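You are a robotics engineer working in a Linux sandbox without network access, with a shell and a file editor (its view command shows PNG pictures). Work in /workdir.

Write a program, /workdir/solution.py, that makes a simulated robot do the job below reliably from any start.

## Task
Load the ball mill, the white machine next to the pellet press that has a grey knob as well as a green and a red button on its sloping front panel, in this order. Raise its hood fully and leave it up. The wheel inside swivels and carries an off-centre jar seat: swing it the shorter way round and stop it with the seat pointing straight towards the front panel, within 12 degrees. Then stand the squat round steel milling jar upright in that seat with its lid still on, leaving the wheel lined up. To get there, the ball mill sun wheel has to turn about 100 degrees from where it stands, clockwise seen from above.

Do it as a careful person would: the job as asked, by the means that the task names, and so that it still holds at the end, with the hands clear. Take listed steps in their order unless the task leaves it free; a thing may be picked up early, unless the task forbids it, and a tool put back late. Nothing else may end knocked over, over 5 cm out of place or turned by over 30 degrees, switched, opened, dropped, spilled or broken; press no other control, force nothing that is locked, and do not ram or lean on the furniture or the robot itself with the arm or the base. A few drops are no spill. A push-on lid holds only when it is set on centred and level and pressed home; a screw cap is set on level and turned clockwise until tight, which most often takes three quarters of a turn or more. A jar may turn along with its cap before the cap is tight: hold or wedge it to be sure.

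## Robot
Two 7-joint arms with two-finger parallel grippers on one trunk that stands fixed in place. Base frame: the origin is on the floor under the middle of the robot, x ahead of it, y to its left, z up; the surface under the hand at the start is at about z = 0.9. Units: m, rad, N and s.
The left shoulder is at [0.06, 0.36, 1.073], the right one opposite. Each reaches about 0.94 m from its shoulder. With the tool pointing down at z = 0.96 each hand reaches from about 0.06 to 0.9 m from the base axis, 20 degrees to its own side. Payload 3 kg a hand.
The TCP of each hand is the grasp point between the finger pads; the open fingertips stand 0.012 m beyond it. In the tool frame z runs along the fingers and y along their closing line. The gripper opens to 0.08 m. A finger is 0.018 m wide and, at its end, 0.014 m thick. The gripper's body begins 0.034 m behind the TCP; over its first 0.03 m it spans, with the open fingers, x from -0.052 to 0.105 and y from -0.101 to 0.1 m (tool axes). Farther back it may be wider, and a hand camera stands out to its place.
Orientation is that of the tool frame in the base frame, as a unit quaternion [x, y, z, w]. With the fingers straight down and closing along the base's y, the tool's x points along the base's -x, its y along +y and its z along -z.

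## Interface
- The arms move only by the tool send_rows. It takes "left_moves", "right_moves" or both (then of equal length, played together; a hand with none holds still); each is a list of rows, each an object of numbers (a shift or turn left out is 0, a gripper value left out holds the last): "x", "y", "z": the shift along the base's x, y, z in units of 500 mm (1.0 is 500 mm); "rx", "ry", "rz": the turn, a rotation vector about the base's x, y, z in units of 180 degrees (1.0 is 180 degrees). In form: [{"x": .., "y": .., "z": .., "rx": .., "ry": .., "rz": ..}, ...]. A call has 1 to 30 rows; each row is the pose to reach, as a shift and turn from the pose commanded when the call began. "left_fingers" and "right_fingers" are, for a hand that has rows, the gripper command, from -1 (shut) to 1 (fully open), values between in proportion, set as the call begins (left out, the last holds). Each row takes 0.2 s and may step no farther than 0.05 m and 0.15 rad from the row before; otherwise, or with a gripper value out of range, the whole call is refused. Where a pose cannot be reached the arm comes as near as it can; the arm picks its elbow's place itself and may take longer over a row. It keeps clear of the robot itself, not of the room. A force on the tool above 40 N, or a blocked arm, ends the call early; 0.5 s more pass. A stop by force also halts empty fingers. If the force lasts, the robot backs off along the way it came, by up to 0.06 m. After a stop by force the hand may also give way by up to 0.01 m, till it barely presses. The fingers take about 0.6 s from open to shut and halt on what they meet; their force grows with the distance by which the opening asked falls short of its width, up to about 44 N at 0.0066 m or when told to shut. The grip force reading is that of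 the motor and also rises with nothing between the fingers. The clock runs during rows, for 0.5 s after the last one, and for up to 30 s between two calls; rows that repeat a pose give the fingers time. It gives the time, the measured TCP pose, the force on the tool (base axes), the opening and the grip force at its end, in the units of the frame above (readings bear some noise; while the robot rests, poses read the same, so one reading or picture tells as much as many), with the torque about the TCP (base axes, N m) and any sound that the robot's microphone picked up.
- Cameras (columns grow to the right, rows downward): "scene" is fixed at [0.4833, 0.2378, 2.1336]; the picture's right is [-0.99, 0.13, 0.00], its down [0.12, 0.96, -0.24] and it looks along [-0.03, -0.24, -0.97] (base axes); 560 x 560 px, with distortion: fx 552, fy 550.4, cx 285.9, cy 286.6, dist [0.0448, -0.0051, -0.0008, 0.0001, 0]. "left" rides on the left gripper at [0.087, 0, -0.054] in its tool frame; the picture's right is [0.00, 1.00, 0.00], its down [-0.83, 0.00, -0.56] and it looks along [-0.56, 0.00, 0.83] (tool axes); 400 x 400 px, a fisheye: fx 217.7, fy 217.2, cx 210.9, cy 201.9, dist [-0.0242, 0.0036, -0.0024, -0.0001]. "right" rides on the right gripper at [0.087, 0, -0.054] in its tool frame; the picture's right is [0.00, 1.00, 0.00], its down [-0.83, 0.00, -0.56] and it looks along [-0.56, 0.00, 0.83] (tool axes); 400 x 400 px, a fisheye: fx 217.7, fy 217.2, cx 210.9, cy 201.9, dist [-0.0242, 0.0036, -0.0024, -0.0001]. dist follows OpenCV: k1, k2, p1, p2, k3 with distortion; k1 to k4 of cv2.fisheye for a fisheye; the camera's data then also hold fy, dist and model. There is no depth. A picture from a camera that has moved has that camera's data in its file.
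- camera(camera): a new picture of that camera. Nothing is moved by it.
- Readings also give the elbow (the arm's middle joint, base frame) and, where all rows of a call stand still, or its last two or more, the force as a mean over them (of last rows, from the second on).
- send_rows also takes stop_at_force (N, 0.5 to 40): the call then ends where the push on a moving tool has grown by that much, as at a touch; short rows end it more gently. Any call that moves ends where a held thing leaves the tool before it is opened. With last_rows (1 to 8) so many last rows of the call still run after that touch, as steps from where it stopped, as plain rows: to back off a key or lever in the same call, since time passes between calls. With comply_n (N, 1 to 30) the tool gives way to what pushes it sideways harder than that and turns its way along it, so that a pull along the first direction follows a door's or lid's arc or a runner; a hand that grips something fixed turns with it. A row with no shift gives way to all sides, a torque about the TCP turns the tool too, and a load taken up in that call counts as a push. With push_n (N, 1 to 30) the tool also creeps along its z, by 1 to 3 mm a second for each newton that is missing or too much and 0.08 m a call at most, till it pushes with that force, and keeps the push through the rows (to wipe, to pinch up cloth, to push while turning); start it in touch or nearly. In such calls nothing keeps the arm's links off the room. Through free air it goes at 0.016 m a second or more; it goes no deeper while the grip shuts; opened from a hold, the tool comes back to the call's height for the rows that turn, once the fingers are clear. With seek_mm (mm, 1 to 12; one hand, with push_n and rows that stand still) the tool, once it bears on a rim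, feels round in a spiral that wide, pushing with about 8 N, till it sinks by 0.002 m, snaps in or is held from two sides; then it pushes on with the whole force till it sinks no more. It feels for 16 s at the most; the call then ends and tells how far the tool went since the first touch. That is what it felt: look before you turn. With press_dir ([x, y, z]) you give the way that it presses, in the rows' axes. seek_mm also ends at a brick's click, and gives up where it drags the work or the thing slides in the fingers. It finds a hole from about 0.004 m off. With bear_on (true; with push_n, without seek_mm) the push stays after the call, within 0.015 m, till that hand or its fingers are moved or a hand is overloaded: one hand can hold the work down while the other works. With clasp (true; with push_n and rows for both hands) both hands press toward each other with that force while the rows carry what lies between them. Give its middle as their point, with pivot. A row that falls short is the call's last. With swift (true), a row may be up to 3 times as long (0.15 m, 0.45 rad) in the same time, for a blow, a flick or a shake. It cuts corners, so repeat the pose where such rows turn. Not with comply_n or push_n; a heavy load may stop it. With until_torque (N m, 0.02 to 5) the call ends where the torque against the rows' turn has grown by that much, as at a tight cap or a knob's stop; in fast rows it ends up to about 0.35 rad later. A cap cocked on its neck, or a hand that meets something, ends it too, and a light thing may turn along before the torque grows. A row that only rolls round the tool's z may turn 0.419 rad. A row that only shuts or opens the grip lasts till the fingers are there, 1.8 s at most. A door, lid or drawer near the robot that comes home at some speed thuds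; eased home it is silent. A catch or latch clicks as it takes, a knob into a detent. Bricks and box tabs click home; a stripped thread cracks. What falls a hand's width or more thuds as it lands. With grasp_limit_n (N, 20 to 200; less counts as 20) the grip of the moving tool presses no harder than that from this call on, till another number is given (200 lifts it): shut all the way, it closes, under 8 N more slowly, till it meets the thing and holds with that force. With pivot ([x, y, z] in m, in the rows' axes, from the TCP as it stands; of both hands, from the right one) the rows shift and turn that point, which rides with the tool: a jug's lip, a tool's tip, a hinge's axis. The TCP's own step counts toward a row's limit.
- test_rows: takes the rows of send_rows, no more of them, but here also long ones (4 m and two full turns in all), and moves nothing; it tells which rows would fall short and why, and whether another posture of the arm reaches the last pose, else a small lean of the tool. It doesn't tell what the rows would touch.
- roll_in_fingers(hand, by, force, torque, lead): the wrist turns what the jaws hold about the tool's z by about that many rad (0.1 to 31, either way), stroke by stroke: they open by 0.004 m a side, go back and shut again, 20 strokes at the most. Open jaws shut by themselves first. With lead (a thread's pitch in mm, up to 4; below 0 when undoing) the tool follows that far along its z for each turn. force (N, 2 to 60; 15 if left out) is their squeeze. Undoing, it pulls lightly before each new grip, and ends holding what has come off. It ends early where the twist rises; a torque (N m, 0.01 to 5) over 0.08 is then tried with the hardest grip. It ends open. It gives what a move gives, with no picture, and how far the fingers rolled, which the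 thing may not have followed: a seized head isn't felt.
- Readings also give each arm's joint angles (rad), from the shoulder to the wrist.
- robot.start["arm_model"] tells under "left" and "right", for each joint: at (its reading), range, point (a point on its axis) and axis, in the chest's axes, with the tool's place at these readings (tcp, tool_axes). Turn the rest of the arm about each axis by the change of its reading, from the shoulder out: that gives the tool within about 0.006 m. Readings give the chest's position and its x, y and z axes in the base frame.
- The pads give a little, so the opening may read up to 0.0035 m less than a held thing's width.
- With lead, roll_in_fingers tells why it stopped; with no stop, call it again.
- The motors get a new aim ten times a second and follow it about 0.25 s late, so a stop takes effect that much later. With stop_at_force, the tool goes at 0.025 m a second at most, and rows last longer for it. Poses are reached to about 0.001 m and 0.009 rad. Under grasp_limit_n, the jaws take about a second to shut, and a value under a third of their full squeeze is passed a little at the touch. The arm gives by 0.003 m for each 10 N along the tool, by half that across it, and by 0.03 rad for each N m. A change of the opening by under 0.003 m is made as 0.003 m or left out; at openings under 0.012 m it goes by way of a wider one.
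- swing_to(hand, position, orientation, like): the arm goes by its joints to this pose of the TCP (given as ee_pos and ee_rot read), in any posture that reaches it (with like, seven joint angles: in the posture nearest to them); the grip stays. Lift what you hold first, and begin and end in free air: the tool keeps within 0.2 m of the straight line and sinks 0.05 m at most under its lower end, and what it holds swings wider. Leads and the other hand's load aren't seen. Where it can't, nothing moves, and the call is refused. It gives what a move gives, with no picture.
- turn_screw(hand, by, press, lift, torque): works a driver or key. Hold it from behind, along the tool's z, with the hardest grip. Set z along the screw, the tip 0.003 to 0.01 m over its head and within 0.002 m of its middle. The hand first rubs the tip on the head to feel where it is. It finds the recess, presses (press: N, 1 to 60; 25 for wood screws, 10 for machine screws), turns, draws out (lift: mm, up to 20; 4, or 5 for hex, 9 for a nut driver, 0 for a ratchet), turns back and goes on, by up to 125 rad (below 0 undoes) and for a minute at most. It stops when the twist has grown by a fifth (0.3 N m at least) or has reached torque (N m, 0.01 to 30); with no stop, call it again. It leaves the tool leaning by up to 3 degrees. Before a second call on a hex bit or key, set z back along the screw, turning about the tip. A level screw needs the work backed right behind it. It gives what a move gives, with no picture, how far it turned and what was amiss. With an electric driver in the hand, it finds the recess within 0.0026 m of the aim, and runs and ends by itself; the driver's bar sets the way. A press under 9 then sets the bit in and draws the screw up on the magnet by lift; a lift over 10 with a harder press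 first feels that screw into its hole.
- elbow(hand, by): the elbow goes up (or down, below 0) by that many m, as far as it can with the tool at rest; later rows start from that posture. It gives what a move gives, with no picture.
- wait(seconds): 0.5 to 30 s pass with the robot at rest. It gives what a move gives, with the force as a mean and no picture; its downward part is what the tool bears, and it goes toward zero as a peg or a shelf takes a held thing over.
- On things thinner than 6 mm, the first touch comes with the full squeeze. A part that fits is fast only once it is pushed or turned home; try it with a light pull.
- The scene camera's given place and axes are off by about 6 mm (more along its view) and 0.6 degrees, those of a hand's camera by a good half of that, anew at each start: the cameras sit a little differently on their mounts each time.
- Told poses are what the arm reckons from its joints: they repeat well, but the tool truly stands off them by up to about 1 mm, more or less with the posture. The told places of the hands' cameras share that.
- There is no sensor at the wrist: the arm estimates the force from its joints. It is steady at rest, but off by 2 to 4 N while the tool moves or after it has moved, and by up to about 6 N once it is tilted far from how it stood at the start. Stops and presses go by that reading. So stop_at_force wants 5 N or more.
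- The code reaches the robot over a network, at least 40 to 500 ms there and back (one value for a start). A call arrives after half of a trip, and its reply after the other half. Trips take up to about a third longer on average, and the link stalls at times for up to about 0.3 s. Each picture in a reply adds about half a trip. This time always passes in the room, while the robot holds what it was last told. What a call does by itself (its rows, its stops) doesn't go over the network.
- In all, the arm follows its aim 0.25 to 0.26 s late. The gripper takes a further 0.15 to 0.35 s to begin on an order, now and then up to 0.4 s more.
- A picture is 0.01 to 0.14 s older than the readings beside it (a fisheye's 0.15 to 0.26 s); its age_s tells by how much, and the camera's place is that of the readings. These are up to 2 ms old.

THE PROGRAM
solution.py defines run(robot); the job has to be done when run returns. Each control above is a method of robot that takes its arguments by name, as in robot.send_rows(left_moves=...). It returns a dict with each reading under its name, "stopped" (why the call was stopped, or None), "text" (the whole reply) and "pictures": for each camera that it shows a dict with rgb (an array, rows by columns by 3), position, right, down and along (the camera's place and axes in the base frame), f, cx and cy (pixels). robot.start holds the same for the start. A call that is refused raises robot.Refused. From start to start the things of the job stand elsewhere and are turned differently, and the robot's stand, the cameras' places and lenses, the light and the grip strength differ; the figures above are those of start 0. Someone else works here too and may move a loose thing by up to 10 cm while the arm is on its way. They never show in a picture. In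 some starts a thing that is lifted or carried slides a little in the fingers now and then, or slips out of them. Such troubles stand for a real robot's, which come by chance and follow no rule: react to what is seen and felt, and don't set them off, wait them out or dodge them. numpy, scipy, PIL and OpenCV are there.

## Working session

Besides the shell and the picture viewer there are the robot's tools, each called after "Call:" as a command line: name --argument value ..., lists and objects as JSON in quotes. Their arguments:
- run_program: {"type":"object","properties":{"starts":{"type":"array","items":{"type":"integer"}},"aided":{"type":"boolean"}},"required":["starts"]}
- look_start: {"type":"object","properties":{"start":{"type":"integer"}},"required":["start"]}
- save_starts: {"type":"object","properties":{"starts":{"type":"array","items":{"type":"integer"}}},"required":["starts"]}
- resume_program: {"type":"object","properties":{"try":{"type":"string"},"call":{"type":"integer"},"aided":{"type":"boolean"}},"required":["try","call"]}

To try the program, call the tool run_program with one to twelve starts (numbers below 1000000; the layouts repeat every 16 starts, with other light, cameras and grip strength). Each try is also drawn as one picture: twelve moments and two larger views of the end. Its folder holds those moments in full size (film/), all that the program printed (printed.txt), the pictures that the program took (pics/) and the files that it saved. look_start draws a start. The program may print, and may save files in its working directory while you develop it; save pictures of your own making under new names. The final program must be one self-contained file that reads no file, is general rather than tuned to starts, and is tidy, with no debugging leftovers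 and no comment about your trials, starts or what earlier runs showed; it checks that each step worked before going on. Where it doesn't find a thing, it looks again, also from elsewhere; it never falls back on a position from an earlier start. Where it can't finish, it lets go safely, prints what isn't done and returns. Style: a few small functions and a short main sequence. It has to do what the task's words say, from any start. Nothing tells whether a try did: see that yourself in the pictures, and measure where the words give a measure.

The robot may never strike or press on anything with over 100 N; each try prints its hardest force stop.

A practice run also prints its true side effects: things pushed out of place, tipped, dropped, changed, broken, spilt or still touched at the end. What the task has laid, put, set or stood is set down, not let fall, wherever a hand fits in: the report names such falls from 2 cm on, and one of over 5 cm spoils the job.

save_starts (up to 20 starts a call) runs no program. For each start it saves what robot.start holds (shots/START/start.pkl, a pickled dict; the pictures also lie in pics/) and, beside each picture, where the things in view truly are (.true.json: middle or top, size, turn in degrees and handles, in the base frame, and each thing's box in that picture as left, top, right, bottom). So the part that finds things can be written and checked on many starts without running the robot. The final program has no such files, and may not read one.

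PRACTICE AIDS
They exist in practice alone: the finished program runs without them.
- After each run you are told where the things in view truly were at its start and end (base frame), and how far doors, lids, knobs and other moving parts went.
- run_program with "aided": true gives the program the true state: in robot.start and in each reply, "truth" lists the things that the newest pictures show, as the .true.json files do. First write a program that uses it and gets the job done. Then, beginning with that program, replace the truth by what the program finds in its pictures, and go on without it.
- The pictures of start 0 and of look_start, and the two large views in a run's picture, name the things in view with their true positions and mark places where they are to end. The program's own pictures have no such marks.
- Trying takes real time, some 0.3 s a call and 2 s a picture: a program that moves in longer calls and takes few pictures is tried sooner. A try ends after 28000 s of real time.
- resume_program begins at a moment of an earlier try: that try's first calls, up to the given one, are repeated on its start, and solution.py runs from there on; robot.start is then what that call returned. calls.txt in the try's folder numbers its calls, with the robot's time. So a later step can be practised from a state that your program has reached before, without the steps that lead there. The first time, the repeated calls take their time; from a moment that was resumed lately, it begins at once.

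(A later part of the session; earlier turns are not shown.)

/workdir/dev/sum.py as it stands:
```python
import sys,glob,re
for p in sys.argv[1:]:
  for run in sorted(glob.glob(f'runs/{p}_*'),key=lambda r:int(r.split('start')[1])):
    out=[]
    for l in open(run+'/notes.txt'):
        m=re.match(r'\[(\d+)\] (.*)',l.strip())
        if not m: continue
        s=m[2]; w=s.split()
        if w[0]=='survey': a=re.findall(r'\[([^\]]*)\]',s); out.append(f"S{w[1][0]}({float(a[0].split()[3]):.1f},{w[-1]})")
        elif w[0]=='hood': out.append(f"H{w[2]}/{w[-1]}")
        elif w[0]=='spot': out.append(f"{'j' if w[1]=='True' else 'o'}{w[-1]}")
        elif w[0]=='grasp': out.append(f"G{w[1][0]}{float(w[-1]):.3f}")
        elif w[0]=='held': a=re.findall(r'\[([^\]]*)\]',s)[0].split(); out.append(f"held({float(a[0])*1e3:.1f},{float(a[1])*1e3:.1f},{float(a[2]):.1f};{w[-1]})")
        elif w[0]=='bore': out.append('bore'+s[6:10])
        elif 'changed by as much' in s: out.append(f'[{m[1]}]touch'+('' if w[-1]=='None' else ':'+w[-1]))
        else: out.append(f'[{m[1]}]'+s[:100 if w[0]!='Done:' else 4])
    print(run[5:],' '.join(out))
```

Call:
run_program --starts '[13,15,16,19,22,27,28,29,30,33]' --aided true

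```text
start 13: the program ran to its end; ended at 173 s after 93 calls; force stops 0; side effects: none; picture: runs/032_start13/film.png
truly, at the start (base frame, m): ball mill hood middle [0.614, 0.13, 1.164], turned to -0.0 degrees (shut 0.0, open 100.0); ball mill sun wheel middle [0.61, 0.132, 1.086], turned to 100.0 degrees (shut 0.0, open 360.0); milling jar middle [0.348, -0.13, 0.926], turned -90.0 degrees; ball mill jar seat top [0.622, 0.061, 1.09], turned 10.0 degrees; pellet press pump lever middle [0.561, 0.539, 1.185], turned to -0.0 degrees (shut 0.0, open 38.0); sealed slurry tube cap middle [0.418, -0.345, 1.012], turned -90.0 degrees; sealed slurry tube cap middle [0.418, -0.395, 1.012], turned -90.0 degrees; sealed slurry tube cap middle [0.418, -0.295, 1.012], turned -90.0 degrees; roller mixer front roller middle [0.682, -0.352, 0.97], turned to 0.0 degrees (shut 0.0, open 360.0); ball mill power switch middle [0.36, 0.28, 1.026], turned to -0.0 degrees (shut 0.0, open 36.0); roller mixer rear roller middle [0.718, -0.352, 0.97], turned to 0.0 degrees (shut 0.0, open 360.0); roller mixer motor switch middle [0.599, -0.215, 0.967], turned to -0.0 degrees (shut 0.0, open 36.0); sealed slurry tube middle [0.418, -0.345, 0.955], turned -90.0 degrees; sealed slurry tube middle [0.418, -0.395, 0.955], turned -90.0 degrees; bench centrifuge power switch middle [0.454, -0.62, 1.046], turned to -0.0 degrees (shut 0.0, open 36.0); roller mixer middle [0.699, -0.32, 0.955], turned -90.0 degrees
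truly, at the end (base frame, m): ball mill hood middle [0.912, 0.13, 1.296], turned to 100.0 degrees (shut 0.0, open 100.0); ball mill sun wheel middle [0.612, 0.13, 1.086], turned to 3.4 degrees (shut 0.0, open 360.0); milling jar middle [0.542, 0.124, 1.117], turned -98.0 degrees; ball mill jar seat top [0.54, 0.126, 1.09], turned -87.0 degrees; pellet press pump lever middle [0.561, 0.539, 1.185], turned to -0.0 degrees (shut 0.0, open 38.0); pellet press guard door middle [0.494, 0.703, 1.143], turned to 0.0 degrees (shut 0.0, open 110.0); bench centrifuge power switch middle [0.454, -0.62, 1.046], turned to -0.0 degrees (shut 0.0, open 36.0); sealed slurry tube cap middle [0.418, -0.395, 1.012], turned -90.0 degrees; bench centrifuge start button middle [0.449, -0.72, 1.016], slid to -0.0 (shut 0.0, open 0.003)
truly, parts that move: ball mill hood turns from 0 (shut) to 100 (open) degrees: -0 at the start, -0 to 100 on the way, 100 at the end; ball mill sun wheel turns from 0 (shut) to 360 (open) degrees: 100 at the start, 2.8 to 100 on the way, 3.4 at the end; pellet press pump lever turns from 0 (shut) to 38 (open) degrees: -0 at the start, -0 to -0 on the way, -0 at the end; roller mixer front roller turns from 0 (shut) to 360 (open) degrees: 0 at the start, 0 to 0 on the way, 0 at the end; ball mill power switch turns from 0 (shut) to 36 (open) degrees: -0 at the start, -0 to -0 on the way, -0 at the end; roller mixer rear roller turns from 0 (shut) to 360 (open) degrees: 0 at the start, 0 to 0 on the way, 0 at the end; roller mixer motor switch turns from 0 (shut) to 36 (open) degrees: -0 at the start, -0 to -0 on the way, -0 at the end; bench centrifuge power switch turns from 0 (shut) to 36 (open) degrees: -0 at the start, -0 to -0 on the way, -0 at the end

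start 15: the program ran to its end; ended at 169 s after 83 calls; force stops 0; side effects: none; picture: runs/032_start15/film.png
truly, at the start (base frame, m): ball mill hood middle [0.664, 0.08, 1.164], turned to -0.0 degrees (shut 0.0, open 100.0); ball mill sun wheel middle [0.66, 0.082, 1.086], turned to 100.0 degrees (shut 0.0, open 360.0); milling jar middle [0.36, -0.222, 0.926], turned -90.0 degrees; ball mill jar seat top [0.672, 0.011, 1.09], turned 10.0 degrees; pellet press pump lever middle [0.611, 0.489, 1.185], turned to -0.0 degrees (shut 0.0, open 38.0); sealed slurry tube cap middle [0.43, -0.387, 1.012], turned -90.0 degrees; sealed slurry tube cap middle [0.43, -0.437, 1.012], turned -90.0 degrees; pellet press guard door middle [0.544, 0.653, 1.143], turned to 0.0 degrees (shut 0.0, open 110.0); ball mill power switch middle [0.41, 0.23, 1.026], turned to -0.0 degrees (shut 0.0, open 36.0); sealed slurry tube cap middle [0.43, -0.487, 1.012], turned -90.0 degrees; roller mixer motor switch middle [0.649, -0.265, 0.967], turned to -0.0 degrees (shut 0.0, open 36.0); roller mixer front roller middle [0.732, -0.402, 0.97], turned to 0.0 degrees (shut 0.0, open 360.0); sealed slurry tube middle [0.43, -0.387, 0.955], turned -90.0 degrees; sealed slurry tube middle [0.43, -0.437, 0.955], turned -90.0 degrees; roller mixer rear roller middle [0.768, -0.402, 0.97], turned to 0.0 degrees (shut 0.0, open 360.0); ball mill speed knob middle [0.413, 0.14, 1.02], turned to 0.0 degrees (shut 0.0, open 180.0)
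truly, at the end (base frame, m): ball mill hood middle [0.962, 0.08, 1.296], turned to 100.0 degrees (shut 0.0, open 100.0); ball mill sun wheel middle [0.662, 0.08, 1.086], turned to 2.2 degrees (shut 0.0, open 360.0); milling jar middle [0.591, 0.076, 1.117], turned -53.0 degrees; ball mill jar seat top [0.59, 0.077, 1.09], turned -88.0 degrees; pellet press guard door middle [0.544, 0.653, 1.143], turned to 0.0 degrees (shut 0.0, open 110.0); pellet press pump lever middle [0.611, 0.489, 1.185], turned to -0.0 degrees (shut 0.0, open 38.0); sealed slurry tube cap middle [0.43, -0.487, 1.012], turned -90.0 degrees; sealed slurry tube cap middle [0.43, -0.437, 1.012], turned -90.0 degrees; bench centrifuge power switch middle [0.504, -0.67, 1.046], turned to -0.0 degrees (shut 0.0, open 36.0); sealed slurry tube cap middle [0.43, -0.387, 1.012], turned -90.0 degrees
truly, parts that move: ball mill hood turns from 0 (shut) to 100 (open) degrees: -0 at the start, -0 to 100 on the way, 100 at the end; ball mill sun wheel turns from 0 (shut) to 360 (open) degrees: 100 at the start, 2 to 100 on the way, 2.2 at the end; pellet press pump lever turns from 0 (shut) to 38 (open) degrees: -0 at the start, -0 to -0 on the way, -0 at the end; pellet press guard door turns from 0 (shut) to 110 (open) degrees: 0 at the start, 0 to 0 on the way, 0 at the end; ball mill power switch turns from 0 (shut) to 36 (open) degrees: -0 at the start, -0 to -0 on the way, -0 at the end; roller mixer motor switch turns from 0 (shut) to 36 (open) degrees: -0 at the start, -0 to -0 on the way, -0 at the end; roller mixer front roller turns from 0 (shut) to 360 (open) degrees: 0 at the start, 0 to 0 on the way, 0 at the end; roller mixer rear roller turns from 0 (shut) to 360 (open) degrees: 0 at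 the start, 0 to 0 on the way, 0 at the end

start 16: the program ran to its end; ended at 156 s after 83 calls; force stops 0; side effects: none; picture: runs/032_start16/film.png
truly, at the start (base frame, m): ball mill hood middle [0.614, 0.13, 1.164], turned to -0.0 degrees (shut 0.0, open 100.0); ball mill sun wheel middle [0.61, 0.132, 1.086], turned to 100.0 degrees (shut 0.0, open 360.0); milling jar middle [0.31, -0.203, 0.926], turned -90.0 degrees; ball mill jar seat top [0.622, 0.061, 1.09], turned 10.0 degrees; pellet press pump lever middle [0.561, 0.539, 1.185], turned to -0.0 degrees (shut 0.0, open 38.0); sealed slurry tube cap middle [0.38, -0.368, 1.012], turned -90.0 degrees; roller mixer front roller middle [0.682, -0.352, 0.97], turned to 0.0 degrees (shut 0.0, open 360.0); sealed slurry tube cap middle [0.38, -0.418, 1.012], turned -90.0 degrees; ball mill power switch middle [0.36, 0.28, 1.026], turned to -0.0 degrees (shut 0.0, open 36.0); roller mixer rear roller middle [0.718, -0.352, 0.97], turned to 0.0 degrees (shut 0.0, open 360.0); sealed slurry tube cap middle [0.38, -0.468, 1.012], turned -90.0 degrees; roller mixer motor switch middle [0.599, -0.215, 0.967], turned to -0.0 degrees (shut 0.0, open 36.0); bench centrifuge power switch middle [0.454, -0.62, 1.046], turned to -0.0 degrees (shut 0.0, open 36.0); roller mixer middle [0.699, -0.32, 0.955], turned -90.0 degrees; pellet press guard door middle [0.494, 0.703, 1.143], turned to 0.0 degrees (shut 0.0, open 110.0); ball mill speed knob middle [0.363, 0.19, 1.02], turned to 0.0 degrees (shut 0.0, open 180.0)
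truly, at the end (base frame, m): ball mill hood middle [0.912, 0.13, 1.296], turned to 100.0 degrees (shut 0.0, open 100.0); ball mill sun wheel middle [0.612, 0.13, 1.086], turned to 1.7 degrees (shut 0.0, open 360.0); milling jar middle [0.54, 0.126, 1.117], turned -51.0 degrees; ball mill jar seat top [0.54, 0.128, 1.09], turned -88.0 degrees; pellet press pump lever middle [0.561, 0.539, 1.185], turned to -0.0 degrees (shut 0.0, open 38.0); pellet press guard door middle [0.494, 0.703, 1.143], turned to 0.0 degrees (shut 0.0, open 110.0); bench centrifuge power switch middle [0.454, -0.62, 1.046], turned to -0.0 degrees (shut 0.0, open 36.0); sealed slurry tube cap middle [0.38, -0.468, 1.012], turned -90.0 degrees; sealed slurry tube cap middle [0.38, -0.418, 1.012], turned -90.0 degrees; sealed slurry tube cap middle [0.38, -0.368, 1.012], turned -90.0 degrees; bench centrifuge start button middle [0.449, -0.72, 1.016], slid to -0.0 (shut 0.0, open 0.003)
truly, parts that move: ball mill hood turns from 0 (shut) to 100 (open) degrees: -0 at the start, -0 to 100 on the way, 100 at the end; ball mill sun wheel turns from 0 (shut) to 360 (open) degrees: 100 at the start, 1.6 to 100 on the way, 1.7 at the end; pellet press pump lever turns from 0 (shut) to 38 (open) degrees: -0 at the start, -0 to -0 on the way, -0 at the end; roller mixer front roller turns from 0 (shut) to 360 (open) degrees: 0 at the start, 0 to 0 on the way, 0 at the end; ball mill power switch turns from 0 (shut) to 36 (open) degrees: -0 at the start, -0 to -0 on the way, -0 at the end; roller mixer rear roller turns from 0 (shut) to 360 (open) degrees: 0 at the start, 0 to 0 on the way, 0 at the end; roller mixer motor switch turns from 0 (shut) to 36 (open) degrees: -0 at the start, -0 to -0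 on the way, -0 at the end; bench centrifuge power switch turns from 0 (shut) to 36 (open) degrees: -0 at the start, -0 to -0 on the way, -0 at the end

start 19: the program ran to its end; ended at 182 s after 83 calls; force stops 1, the hardest at 40 N; side effects: none; picture: runs/032_start19/film.png
truly, at the start (base frame, m): ball mill hood middle [0.714, 0.23, 1.164], turned to -0.0 degrees (shut 0.0, open 100.0); ball mill sun wheel middle [0.71, 0.232, 1.086], turned to 100.0 degrees (shut 0.0, open 360.0); milling jar middle [0.41, -0.133, 0.926], turned -90.0 degrees; ball mill jar seat top [0.722, 0.161, 1.09], turned 10.0 degrees; ball mill power switch middle [0.46, 0.38, 1.026], turned to -0.0 degrees (shut 0.0, open 36.0); bench centrifuge power switch middle [0.554, -0.52, 1.046], turned to -0.0 degrees (shut 0.0, open 36.0); sealed slurry tube cap middle [0.48, -0.348, 1.012], turned -90.0 degrees; sealed slurry tube cap middle [0.48, -0.398, 1.012], turned -90.0 degrees; ball mill speed knob middle [0.463, 0.29, 1.02], turned to 0.0 degrees (shut 0.0, open 180.0); sealed slurry tube cap middle [0.48, -0.298, 1.012], turned -90.0 degrees; pellet press pump lever middle [0.661, 0.639, 1.185], turned to -0.0 degrees (shut 0.0, open 38.0); sealed slurry tube middle [0.48, -0.348, 0.955], turned -90.0 degrees; sealed slurry tube middle [0.48, -0.398, 0.955], turned -90.0 degrees; sealed slurry tube middle [0.48, -0.298, 0.955], turned -90.0 degrees; ball mill start button middle [0.455, 0.18, 0.998], slid to -0.0 (shut 0.0, open 0.003); bench centrifuge start button middle [0.549, -0.62, 1.016], slid to -0.0 (shut 0.0, open 0.003)
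truly, at the end (base frame, m): ball mill hood middle [1.012, 0.23, 1.296], turned to 100.0 degrees (shut 0.0, open 100.0); ball mill sun wheel middle [0.712, 0.23, 1.086], turned to 3.1 degrees (shut 0.0, open 360.0); milling jar middle [0.641, 0.228, 1.116], turned -48.0 degrees; ball mill jar seat top [0.64, 0.226, 1.09], turned -87.0 degrees; pellet press pump lever middle [0.661, 0.639, 1.185], turned to -0.0 degrees (shut 0.0, open 38.0); bench centrifuge power switch middle [0.554, -0.52, 1.046], turned to -0.0 degrees (shut 0.0, open 36.0); ball mill power switch middle [0.46, 0.38, 1.026], turned to -0.0 degrees (shut 0.0, open 36.0); sealed slurry tube cap middle [0.48, -0.398, 1.012], turned -90.0 degrees
truly, parts that move: ball mill hood turns from 0 (shut) to 100 (open) degrees: -0 at the start, -0 to 100 on the way, 100 at the end; ball mill sun wheel turns from 0 (shut) to 360 (open) degrees: 100 at the start, 2.7 to 100 on the way, 3.1 at the end; ball mill power switch turns from 0 (shut) to 36 (open) degrees: -0 at the start, -0 to -0 on the way, -0 at the end; bench centrifuge power switch turns from 0 (shut) to 36 (open) degrees: -0 at the start, -0 to -0 on the way, -0 at the end; ball mill speed knob turns from 0 (shut) to 180 (open) degrees: 0 at the start, 0 to 0 on the way, 0 at the end; pellet press pump lever turns from 0 (shut) to 38 (open) degrees: -0 at the start, -0 to -0 on the way, -0 at the end; ball mill start button slides from 0 (shut) to 3 (open) mm: -0 at the start, -0 to -0 on the way, -0 at the end; bench centrifuge start button slides from 0 (shut) to 3 (open) mm: -0 at the start, -0 to -0 on the way, -0 at the end

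start 22: the program ran to its end; ended at 234 s after 130 calls; force stops 0; side effects: none; picture: runs/032_start22/film.png
truly, at the start (base frame, m): ball mill hood middle [0.714, 0.08, 1.164], turned to -0.0 degrees (shut 0.0, open 100.0); ball mill sun wheel middle [0.71, 0.082, 1.086], turned to 100.0 degrees (shut 0.0, open 360.0); milling jar middle [0.499, -0.18, 0.926], turned -90.0 degrees; ball mill jar seat top [0.722, 0.011, 1.09], turned 10.0 degrees; pellet press pump lever middle [0.661, 0.489, 1.185], turned to -0.0 degrees (shut 0.0, open 38.0); sealed slurry tube cap middle [0.569, -0.345, 1.012], turned -90.0 degrees; sealed slurry tube cap middle [0.569, -0.395, 1.012], turned -90.0 degrees; sealed slurry tube cap middle [0.569, -0.445, 1.012], turned -90.0 degrees; ball mill power switch middle [0.46, 0.23, 1.026], turned to -0.0 degrees (shut 0.0, open 36.0); pellet press guard door middle [0.594, 0.653, 1.143], turned to 0.0 degrees (shut 0.0, open 110.0); sealed slurry tube middle [0.569, -0.345, 0.955], turned -90.0 degrees; sealed slurry tube middle [0.569, -0.395, 0.955], turned -90.0 degrees; sealed slurry tube middle [0.569, -0.445, 0.955], turned -90.0 degrees; roller mixer motor switch middle [0.699, -0.265, 0.967], turned to -0.0 degrees (shut 0.0, open 36.0); ball mill speed knob middle [0.463, 0.14, 1.02], turned to 0.0 degrees (shut 0.0, open 180.0); tube rack middle [0.569, -0.42, 0.925], turned -90.0 degrees
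truly, at the end (base frame, m): ball mill hood middle [1.012, 0.08, 1.296], turned to 100.0 degrees (shut 0.0, open 100.0); ball mill sun wheel middle [0.712, 0.08, 1.086], turned to 1.4 degrees (shut 0.0, open 360.0); milling jar middle [0.641, 0.079, 1.117], turned -101.0 degrees; ball mill jar seat top [0.64, 0.078, 1.09], turned -89.0 degrees; pellet press guard door middle [0.594, 0.653, 1.143], turned to 0.0 degrees (shut 0.0, open 110.0); pellet press pump lever middle [0.661, 0.489, 1.185], turned to -0.0 degrees (shut 0.0, open 38.0)
truly, parts that move: ball mill hood turns from 0 (shut) to 100 (open) degrees: -0 at the start, -0 to 100 on the way, 100 at the end; ball mill sun wheel turns from 0 (shut) to 360 (open) degrees: 100 at the start, 1.3 to 100 on the way, 1.4 at the end; pellet press pump lever turns from 0 (shut) to 38 (open) degrees: -0 at the start, -0 to -0 on the way, -0 at the end; ball mill power switch turns from 0 (shut) to 36 (open) degrees: -0 at the start, -0 to -0 on the way, -0 at the end; pellet press guard door turns from 0 (shut) to 110 (open) degrees: 0 at the start, 0 to 0 on the way, 0 at the end; roller mixer motor switch turns from 0 (shut) to 36 (open) degrees: -0 at the start, -0 to -0 on the way, -0 at the end; ball mill speed knob turns from 0 (shut) to 180 (open) degrees: 0 at the start, 0 to 0 on the way, 0 at the end; roller mixer front roller turns from 0 (shut) to 360 (open) degrees: 0 at the start, 0 to 0 on the way, 0 at the end

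start 27: the program ran to its end; ended at 363 s after 202 calls; force stops 0; side effects: none; picture: runs/032_start27/film.png
truly, at the start (base frame, m): ball mill hood middle [0.664, 0.18, 1.164], turned to -0.0 degrees (shut 0.0, open 100.0); ball mill sun wheel middle [0.66, 0.182, 1.086], turned to 100.0 degrees (shut 0.0, open 360.0); milling jar middle [0.434, -0.08, 0.926], turned -90.0 degrees; ball mill jar seat top [0.672, 0.111, 1.09], turned 10.0 degrees; pellet press pump lever middle [0.611, 0.589, 1.185], turned to -0.0 degrees (shut 0.0, open 38.0); sealed slurry tube cap middle [0.504, -0.345, 1.012], turned -90.0 degrees; sealed slurry tube cap middle [0.504, -0.295, 1.012], turned -90.0 degrees; sealed slurry tube cap middle [0.504, -0.245, 1.012], turned -90.0 degrees; ball mill power switch middle [0.41, 0.33, 1.026], turned to -0.0 degrees (shut 0.0, open 36.0); bench centrifuge power switch middle [0.504, -0.57, 1.046], turned to -0.0 degrees (shut 0.0, open 36.0); ball mill speed knob middle [0.413, 0.24, 1.02], turned to 0.0 degrees (shut 0.0, open 180.0); sealed slurry tube middle [0.504, -0.295, 0.955], turned -90.0 degrees; sealed slurry tube middle [0.504, -0.245, 0.955], turned -90.0 degrees; roller mixer front roller middle [0.732, -0.302, 0.97], turned to 0.0 degrees (shut 0.0, open 360.0); tube rack middle [0.504, -0.32, 0.925], turned -90.0 degrees; roller mixer rear roller middle [0.768, -0.302, 0.97], turned to 0.0 degrees (shut 0.0, open 360.0)
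truly, at the end (base frame, m): ball mill hood middle [0.962, 0.18, 1.296], turned to 100.0 degrees (shut 0.0, open 100.0); ball mill sun wheel middle [0.662, 0.18, 1.086], turned to 1.9 degrees (shut 0.0, open 360.0); milling jar middle [0.434, -0.08, 0.926], turned -90.0 degrees; ball mill jar seat top [0.59, 0.178, 1.09], turned -88.0 degrees; pellet press pump lever middle [0.611, 0.589, 1.185], turned to -0.0 degrees (shut 0.0, open 38.0); bench centrifuge power switch middle [0.504, -0.57, 1.046], turned to -0.0 degrees (shut 0.0, open 36.0); pellet press guard door middle [0.544, 0.753, 1.143], turned to 0.0 degrees (shut 0.0, open 110.0); ball mill power switch middle [0.41, 0.33, 1.026], turned to -0.0 degrees (shut 0.0, open 36.0); bench centrifuge start button middle [0.499, -0.67, 1.016], slid to -0.0 (shut 0.0, open 0.003)
truly, parts that move: ball mill hood turns from 0 (shut) to 100 (open) degrees: -0 at the start, -0 to 100 on the way, 100 at the end; ball mill sun wheel turns from 0 (shut) to 360 (open) degrees: 100 at the start, 1.9 to 100 on the way, 1.9 at the end; pellet press pump lever turns from 0 (shut) to 38 (open) degrees: -0 at the start, -0 to -0 on the way, -0 at the end; ball mill power switch turns from 0 (shut) to 36 (open) degrees: -0 at the start, -0 to -0 on the way, -0 at the end; bench centrifuge power switch turns from 0 (shut) to 36 (open) degrees: -0 at the start, -0 to -0 on the way, -0 at the end; ball mill speed knob turns from 0 (shut) to 180 (open) degrees: 0 at the start, 0 to 0 on the way, 0 at the end; roller mixer front roller turns from 0 (shut) to 360 (open) degrees: 0 at the start, 0 to 0 on the way, 0 at the end; roller mixer rear roller turns from 0 (shut) to 360 (open) degrees: 0 at the start, 0 to 0 on the way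, 0 at the end

start 28: the program ran to its end; ended at 182 s after 102 calls; force stops 0; side effects: none; picture: runs/032_start28/film.png
truly, at the start (base frame, m): ball mill hood middle [0.664, 0.08, 1.164], turned to -0.0 degrees (shut 0.0, open 100.0); ball mill sun wheel middle [0.66, 0.082, 1.086], turned to 100.0 degrees (shut 0.0, open 360.0); milling jar middle [0.401, -0.18, 0.926], turned -90.0 degrees; ball mill jar seat top [0.672, 0.011, 1.09], turned 10.0 degrees; pellet press pump lever middle [0.611, 0.489, 1.185], turned to -0.0 degrees (shut 0.0, open 38.0); sealed slurry tube cap middle [0.471, -0.345, 1.012], turned -90.0 degrees; sealed slurry tube cap middle [0.471, -0.395, 1.012], turned -90.0 degrees; sealed slurry tube cap middle [0.471, -0.445, 1.012], turned -90.0 degrees; pellet press guard door middle [0.544, 0.653, 1.143], turned to 0.0 degrees (shut 0.0, open 110.0); ball mill power switch middle [0.41, 0.23, 1.026], turned to -0.0 degrees (shut 0.0, open 36.0); roller mixer motor switch middle [0.649, -0.265, 0.967], turned to -0.0 degrees (shut 0.0, open 36.0); sealed slurry tube middle [0.471, -0.345, 0.955], turned -90.0 degrees; sealed slurry tube middle [0.471, -0.395, 0.955], turned -90.0 degrees; roller mixer front roller middle [0.732, -0.402, 0.97], turned to 0.0 degrees (shut 0.0, open 360.0); sealed slurry tube middle [0.471, -0.445, 0.955], turned -90.0 degrees; roller mixer rear roller middle [0.768, -0.402, 0.97], turned to 0.0 degrees (shut 0.0, open 360.0)
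truly, at the end (base frame, m): ball mill hood middle [0.962, 0.08, 1.296], turned to 100.0 degrees (shut 0.0, open 100.0); ball mill sun wheel middle [0.662, 0.08, 1.086], turned to -0.1 degrees (shut 0.0, open 360.0); milling jar middle [0.592, 0.08, 1.117], turned -103.0 degrees; ball mill jar seat top [0.59, 0.08, 1.09], turned -90.0 degrees; pellet press guard door middle [0.544, 0.653, 1.143], turned to 0.0 degrees (shut 0.0, open 110.0); pellet press pump lever middle [0.611, 0.489, 1.185], turned to -0.0 degrees (shut 0.0, open 38.0); bench centrifuge power switch middle [0.504, -0.67, 1.046], turned to -0.0 degrees (shut 0.0, open 36.0); sealed slurry tube cap middle [0.471, -0.445, 1.012], turned -90.0 degrees; sealed slurry tube cap middle [0.471, -0.395, 1.012], turned -90.0 degrees
truly, parts that move: ball mill hood turns from 0 (shut) to 100 (open) degrees: -0 at the start, -0 to 100 on the way, 100 at the end; ball mill sun wheel turns from 0 (shut) to 360 (open) degrees: 100 at the start, -0.1 to 100 on the way, -0.1 at the end; pellet press pump lever turns from 0 (shut) to 38 (open) degrees: -0 at the start, -0 to -0 on the way, -0 at the end; pellet press guard door turns from 0 (shut) to 110 (open) degrees: 0 at the start, 0 to 0 on the way, 0 at the end; ball mill power switch turns from 0 (shut) to 36 (open) degrees: -0 at the start, -0 to -0 on the way, -0 at the end; roller mixer motor switch turns from 0 (shut) to 36 (open) degrees: -0 at the start, -0 to -0 on the way, -0 at the end; roller mixer front roller turns from 0 (shut) to 360 (open) degrees: 0 at the start, 0 to 0 on the way, 0 at the end; roller mixer rear roller turns from 0 (shut) to 360 (open) degrees: 0 at the start, 0 to 0 on the way, 0 at the end

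start 29: the program ran to its end; ended at 176 s after 93 calls; force stops 0; side effects: none; picture: runs/032_start29/film.png
truly, at the start (base frame, m): ball mill hood middle [0.614, 0.13, 1.164], turned to -0.0 degrees (shut 0.0, open 100.0); ball mill sun wheel middle [0.61, 0.132, 1.086], turned to 100.0 degrees (shut 0.0, open 360.0); milling jar middle [0.348, -0.13, 0.926], turned -90.0 degrees; ball mill jar seat top [0.622, 0.061, 1.09], turned 10.0 degrees; pellet press pump lever middle [0.561, 0.539, 1.185], turned to -0.0 degrees (shut 0.0, open 38.0); sealed slurry tube cap middle [0.418, -0.345, 1.012], turned -90.0 degrees; sealed slurry tube cap middle [0.418, -0.395, 1.012], turned -90.0 degrees; sealed slurry tube cap middle [0.418, -0.295, 1.012], turned -90.0 degrees; roller mixer front roller middle [0.682, -0.352, 0.97], turned to 0.0 degrees (shut 0.0, open 360.0); ball mill power switch middle [0.36, 0.28, 1.026], turned to -0.0 degrees (shut 0.0, open 36.0); roller mixer rear roller middle [0.718, -0.352, 0.97], turned to 0.0 degrees (shut 0.0, open 360.0); roller mixer motor switch middle [0.599, -0.215, 0.967], turned to -0.0 degrees (shut 0.0, open 36.0); sealed slurry tube middle [0.418, -0.345, 0.955], turned -90.0 degrees; sealed slurry tube middle [0.418, -0.395, 0.955], turned -90.0 degrees; bench centrifuge power switch middle [0.454, -0.62, 1.046], turned to -0.0 degrees (shut 0.0, open 36.0); roller mixer middle [0.699, -0.32, 0.955], turned -90.0 degrees
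truly, at the end (base frame, m): ball mill hood middle [0.912, 0.13, 1.296], turned to 100.0 degrees (shut 0.0, open 100.0); ball mill sun wheel middle [0.612, 0.13, 1.086], turned to -2.1 degrees (shut 0.0, open 360.0); milling jar middle [0.541, 0.133, 1.117], turned -98.0 degrees; ball mill jar seat top [0.54, 0.133, 1.09], turned -92.0 degrees; pellet press pump lever middle [0.561, 0.539, 1.185], turned to -0.0 degrees (shut 0.0, open 38.0); bench centrifuge power switch middle [0.454, -0.62, 1.046], turned to -0.0 degrees (shut 0.0, open 36.0); sealed slurry tube cap middle [0.418, -0.395, 1.012], turned -90.0 degrees; bench centrifuge start button middle [0.449, -0.72, 1.016], slid to -0.0 (shut 0.0, open 0.003)
truly, parts that move: ball mill hood turns from 0 (shut) to 100 (open) degrees: -0 at the start, -0 to 100 on the way, 100 at the end; ball mill sun wheel turns from 0 (shut) to 360 (open) degrees: 100 at the start, -2.1 to 100 on the way, -2.1 at the end; pellet press pump lever turns from 0 (shut) to 38 (open) degrees: -0 at the start, -0 to -0 on the way, -0 at the end; roller mixer front roller turns from 0 (shut) to 360 (open) degrees: 0 at the start, 0 to 0 on the way, 0 at the end; ball mill power switch turns from 0 (shut) to 36 (open) degrees: -0 at the start, -0 to -0 on the way, -0 at the end; roller mixer rear roller turns from 0 (shut) to 360 (open) degrees: 0 at the start, 0 to 0 on the way, 0 at the end; roller mixer motor switch turns from 0 (shut) to 36 (open) degrees: -0 at the start, -0 to -0 on the way, -0 at the end; bench centrifuge power switch turns from 0 (shut) to 36 (open) degrees: -0 at the start, -0 to -0 on the way, -0 at the end

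start 30: the program ran to its end; ended at 89 s after 40 calls; force stops 0; side effects: none; picture: runs/032_start30/film.png
truly, at the start (base frame, m): ball mill hood middle [0.664, 0.03, 1.164], turned to -0.0 degrees (shut 0.0, open 100.0); ball mill sun wheel middle [0.66, 0.032, 1.086], turned to 100.0 degrees (shut 0.0, open 360.0); milling jar middle [0.36, -0.323, 0.926], turned -90.0 degrees; ball mill jar seat top [0.672, -0.039, 1.09], turned 10.0 degrees; pellet press pump lever middle [0.611, 0.439, 1.185], turned to -0.0 degrees (shut 0.0, open 38.0); pellet press guard door middle [0.544, 0.603, 1.143], turned to 0.0 degrees (shut 0.0, open 110.0); roller mixer motor switch middle [0.649, -0.315, 0.967], turned to -0.0 degrees (shut 0.0, open 36.0); sealed slurry tube cap middle [0.43, -0.488, 1.012], turned -90.0 degrees; pellet press ram middle [0.65, 0.61, 1.05], slid to -0.0 (shut 0.0, open 0.025); ball mill power switch middle [0.41, 0.18, 1.026], turned to -0.0 degrees (shut 0.0, open 36.0); sealed slurry tube cap middle [0.43, -0.538, 1.012], turned -90.0 degrees; roller mixer front roller middle [0.732, -0.452, 0.97], turned to 0.0 degrees (shut 0.0, open 360.0); pellet press release valve middle [0.52, 0.54, 0.97], turned to -0.0 degrees (shut 0.0, open 180.0); sealed slurry tube cap middle [0.43, -0.588, 1.012], turned -90.0 degrees; roller mixer rear roller middle [0.768, -0.452, 0.97], turned to 0.0 degrees (shut 0.0, open 360.0); sealed slurry tube middle [0.43, -0.488, 0.955], turned -90.0 degrees
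truly, at the end (base frame, m): ball mill hood middle [0.948, 0.03, 1.302], turned to 95.7 degrees (shut 0.0, open 100.0); ball mill sun wheel middle [0.66, 0.032, 1.086], turned to 100.0 degrees (shut 0.0, open 360.0); milling jar middle [0.36, -0.323, 0.926], turned -90.0 degrees; ball mill jar seat top [0.672, -0.039, 1.09], turned 10.0 degrees; pellet press guard door middle [0.544, 0.603, 1.143], turned to 0.0 degrees (shut 0.0, open 110.0); pellet press pump lever middle [0.611, 0.439, 1.185], turned to -0.0 degrees (shut 0.0, open 38.0); sealed slurry tube cap middle [0.43, -0.538, 1.012], turned -90.0 degrees; sealed slurry tube cap middle [0.43, -0.588, 1.012], turned -90.0 degrees; sealed slurry tube cap middle [0.43, -0.488, 1.012], turned -90.0 degrees; bench centrifuge power switch middle [0.504, -0.72, 1.046], turned to -0.0 degrees (shut 0.0, open 36.0)
truly, parts that move: ball mill hood turns from 0 (shut) to 100 (open) degrees: -0 at the start, -0 to 95.7 on the way, 95.7 at the end; ball mill sun wheel turns from 0 (shut) to 360 (open) degrees: 100 at the start, 100 to 100 on the way, 100 at the end; pellet press pump lever turns from 0 (shut) to 38 (open) degrees: -0 at the start, -0 to -0 on the way, -0 at the end; pellet press guard door turns from 0 (shut) to 110 (open) degrees: 0 at the start, 0 to 0 on the way, 0 at the end; roller mixer motor switch turns from 0 (shut) to 36 (open) degrees: -0 at the start, -0 to -0 on the way, -0 at the end; pellet press ram slides from 0 (shut) to 25 (open) mm: -0 at the start, -0 to -0 on the way, -0 at the end; ball mill power switch turns from 0 (shut) to 36 (open) degrees: -0 at the start, -0 to -0 on the way, -0 at the end; roller mixer front roller turns from 0 (shut) to 360 (open) degrees: 0 at the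 start, 0 to 0 on the way, 0 at the end

start 33: the program ran to its end; ended at 155 s after 83 calls; force stops 0; side effects: none; picture: runs/032_start33/film.png
truly, at the start (base frame, m): ball mill hood middle [0.614, 0.13, 1.164], turned to -0.0 degrees (shut 0.0, open 100.0); ball mill sun wheel middle [0.61, 0.132, 1.086], turned to 100.0 degrees (shut 0.0, open 360.0); milling jar middle [0.249, -0.13, 0.926], turned -90.0 degrees; ball mill jar seat top [0.622, 0.061, 1.09], turned 10.0 degrees; pellet press pump lever middle [0.561, 0.539, 1.185], turned to -0.0 degrees (shut 0.0, open 38.0); roller mixer front roller middle [0.682, -0.352, 0.97], turned to 0.0 degrees (shut 0.0, open 360.0); ball mill power switch middle [0.36, 0.28, 1.026], turned to -0.0 degrees (shut 0.0, open 36.0); roller mixer rear roller middle [0.718, -0.352, 0.97], turned to 0.0 degrees (shut 0.0, open 360.0); roller mixer motor switch middle [0.599, -0.215, 0.967], turned to -0.0 degrees (shut 0.0, open 36.0); bench centrifuge power switch middle [0.454, -0.62, 1.046], turned to -0.0 degrees (shut 0.0, open 36.0); roller mixer middle [0.699, -0.32, 0.955], turned -90.0 degrees; pellet press guard door middle [0.494, 0.703, 1.143], turned to 0.0 degrees (shut 0.0, open 110.0); sealed slurry tube cap middle [0.319, -0.345, 1.012], turned -90.0 degrees; sealed slurry tube cap middle [0.319, -0.395, 1.012], turned -90.0 degrees; ball mill speed knob middle [0.363, 0.19, 1.02], turned to 0.0 degrees (shut 0.0, open 180.0); sealed slurry tube cap middle [0.319, -0.295, 1.012], turned -90.0 degrees
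truly, at the end (base frame, m): ball mill hood middle [0.912, 0.13, 1.296], turned to 100.0 degrees (shut 0.0, open 100.0); ball mill sun wheel middle [0.612, 0.13, 1.086], turned to 2.0 degrees (shut 0.0, open 360.0); milling jar middle [0.539, 0.126, 1.116], turned -27.0 degrees; ball mill jar seat top [0.54, 0.128, 1.09], turned -88.0 degrees; pellet press pump lever middle [0.561, 0.539, 1.185], turned to -0.0 degrees (shut 0.0, open 38.0); pellet press guard door middle [0.494, 0.703, 1.143], turned to 0.0 degrees (shut 0.0, open 110.0); bench centrifuge power switch middle [0.454, -0.62, 1.046], turned to -0.0 degrees (shut 0.0, open 36.0); sealed slurry tube cap middle [0.319, -0.395, 1.012], turned -90.0 degrees; sealed slurry tube cap middle [0.319, -0.345, 1.012], turned -90.0 degrees; bench centrifuge start button middle [0.449, -0.72, 1.016], slid to -0.0 (shut 0.0, open 0.003)
truly, parts that move: ball mill hood turns from 0 (shut) to 100 (open) degrees: -0 at the start, -0 to 100 on the way, 100 at the end; ball mill sun wheel turns from 0 (shut) to 360 (open) degrees: 100 at the start, 2 to 100 on the way, 2 at the end; pellet press pump lever turns from 0 (shut) to 38 (open) degrees: -0 at the start, -0 to -0 on the way, -0 at the end; roller mixer front roller turns from 0 (shut) to 360 (open) degrees: 0 at the start, 0 to 0 on the way, 0 at the end; ball mill power switch turns from 0 (shut) to 36 (open) degrees: -0 at the start, -0 to -0 on the way, -0 at the end; roller mixer rear roller turns from 0 (shut) to 360 (open) degrees: 0 at the start, 0 to 0 on the way, 0 at the end; roller mixer motor switch turns from 0 (shut) to 36 (open) degrees: -0 at the start, -0 to -0 on the way, -0 at the end; bench centrifuge power switch turns from 0 (shut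) to 36 (open) degrees: -0 at the start, -0 to -0 on the way, -0 at the end
```

```bash
cd /workdir && python3 dev/sum.py 032
```

```text
032_start13 Sl(100.3,0.69) H-0.5/0.68 H75.5/0.66 [32]touch H102.5/0.84 Sl(2.9,0.74) j0.99 Sr(2.7,0.78) j0.99 Gr0.013 j0.98 held(-0.5,0.3,0.4;0.56) j0.84 bore0.37 [93]Done
032_start15 Sl(100.3,0.66) H-0.5/0.69 H74.5/0.77 [32]touch H103.5/0.84 Sl(2.1,0.71) j0.99 j0.95 Gl0.030 j0.81 held(-1.1,-0.1,0.1;0.47) j0.8 bore0.34 [83]Done
032_start16 Sl(100.2,0.64) H-0.5/0.69 H74.5/0.70 [32]touch H103.5/0.80 Sl(1.9,0.7) j0.98 j0.96 Gl0.030 j0.82 held(-1.4,0.3,0.5;0.61) j0.78 bore0.42 [83]Done
032_start19 Sl(100.0,0.67) H-0.5/0.70 H72.0/0.70 [32]stopped in row 12 (left hand): the force on the tool passed its limit at 40 N (the reading None H103.0/0.81 Sl(2.9,0.77) j0.99 j0.96 Gl0.030 j0.85 held(-0.9,0.4,0.3;0.49) j0.83 bore0.33 [83]Done
032_start22 Sl(100.4,0.66) H-1.0/0.68 H69.0/0.74 [32]touch H103.5/0.84 Sl(1.4,0.72) j0.99 Sr(1.4,0.74) j0.99 Gr0.010 j0.98 Sl(1.4,0.7) j0.99 j0.96 Gl0.030 j0.85 held(0.0,-0.5,0.2;0.54) j0.8 bore0.35 [130]Done
032_start27 Sl(100.2,0.73) H-0.5/0.67 H80.0/0.77 [32]touch H103.0/0.86 Sl(2.0,0.75) j0.99 j0.97 Gl-0.007 Sl(2.0,0.77) j0.99 j0.97 Gl-0.007 Sl(2.0,0.74) j0.99 j0.98 Gl-0.007 Sl(2.0,0.75) j0.99 j0.96 Gl-0.007 Sl(2.1,0.76) j0.99 j0.98 Gl-0.007 Sl(1.9,0.79) j0.99 j0.97 Gl-0.007 Sl(2.0,0.78) j0.99 j0.97 Gl-0.008 Sl(2.0,0.77) [198]Not done: standing the jar in the seat (the jar could not be stood in the seat).
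032_start28 Sl(100.4,0.68) H-0.5/0.69 H74.5/0.72 [32]touch H103.0/0.86 Sl(-0.0,0.73) j0.98 Sr(8.0,0.37) Sr(-0.1,0.78) j0.98 Gr0.014 j0.98 held(-0.1,-1.1,-0.2;0.46) j0.86 bore0.42 [102]Done
032_start29 Sl(100.2,0.72) H-0.5/0.70 H79.0/0.76 [32]touch H103.0/0.83 Sl(-1.7,0.78) j0.99 Sr(-2.0,0.76) j0.99 Gr0.014 j0.98 held(0.7,-1.2,0.1;0.46) j0.86 bore0.36 [93]Done
032_start30 Sl(100.3,0.66) H-0.5/0.75 H71.5/0.67 [31]stopped in row 25 (left hand): the arm was blocked (forearm on something outside); the com None H99.0/0.76 [36]stopped in row 12 (left hand): the arm was blocked (forearm on something outside); the com None [36]Not done: raising the hood, lining up the wheel, standing the jar in the seat (the left arm was stop
032_start33 Sl(100.5,0.67) H-0.5/0.73 H76.5/0.67 [32]touch H103.0/0.83 Sl(2.1,0.7) j0.99 j0.95 Gl0.030 j0.93 held(0.3,-1.0,-0.2;0.48) j0.77 bore0.32 [83]Done
```

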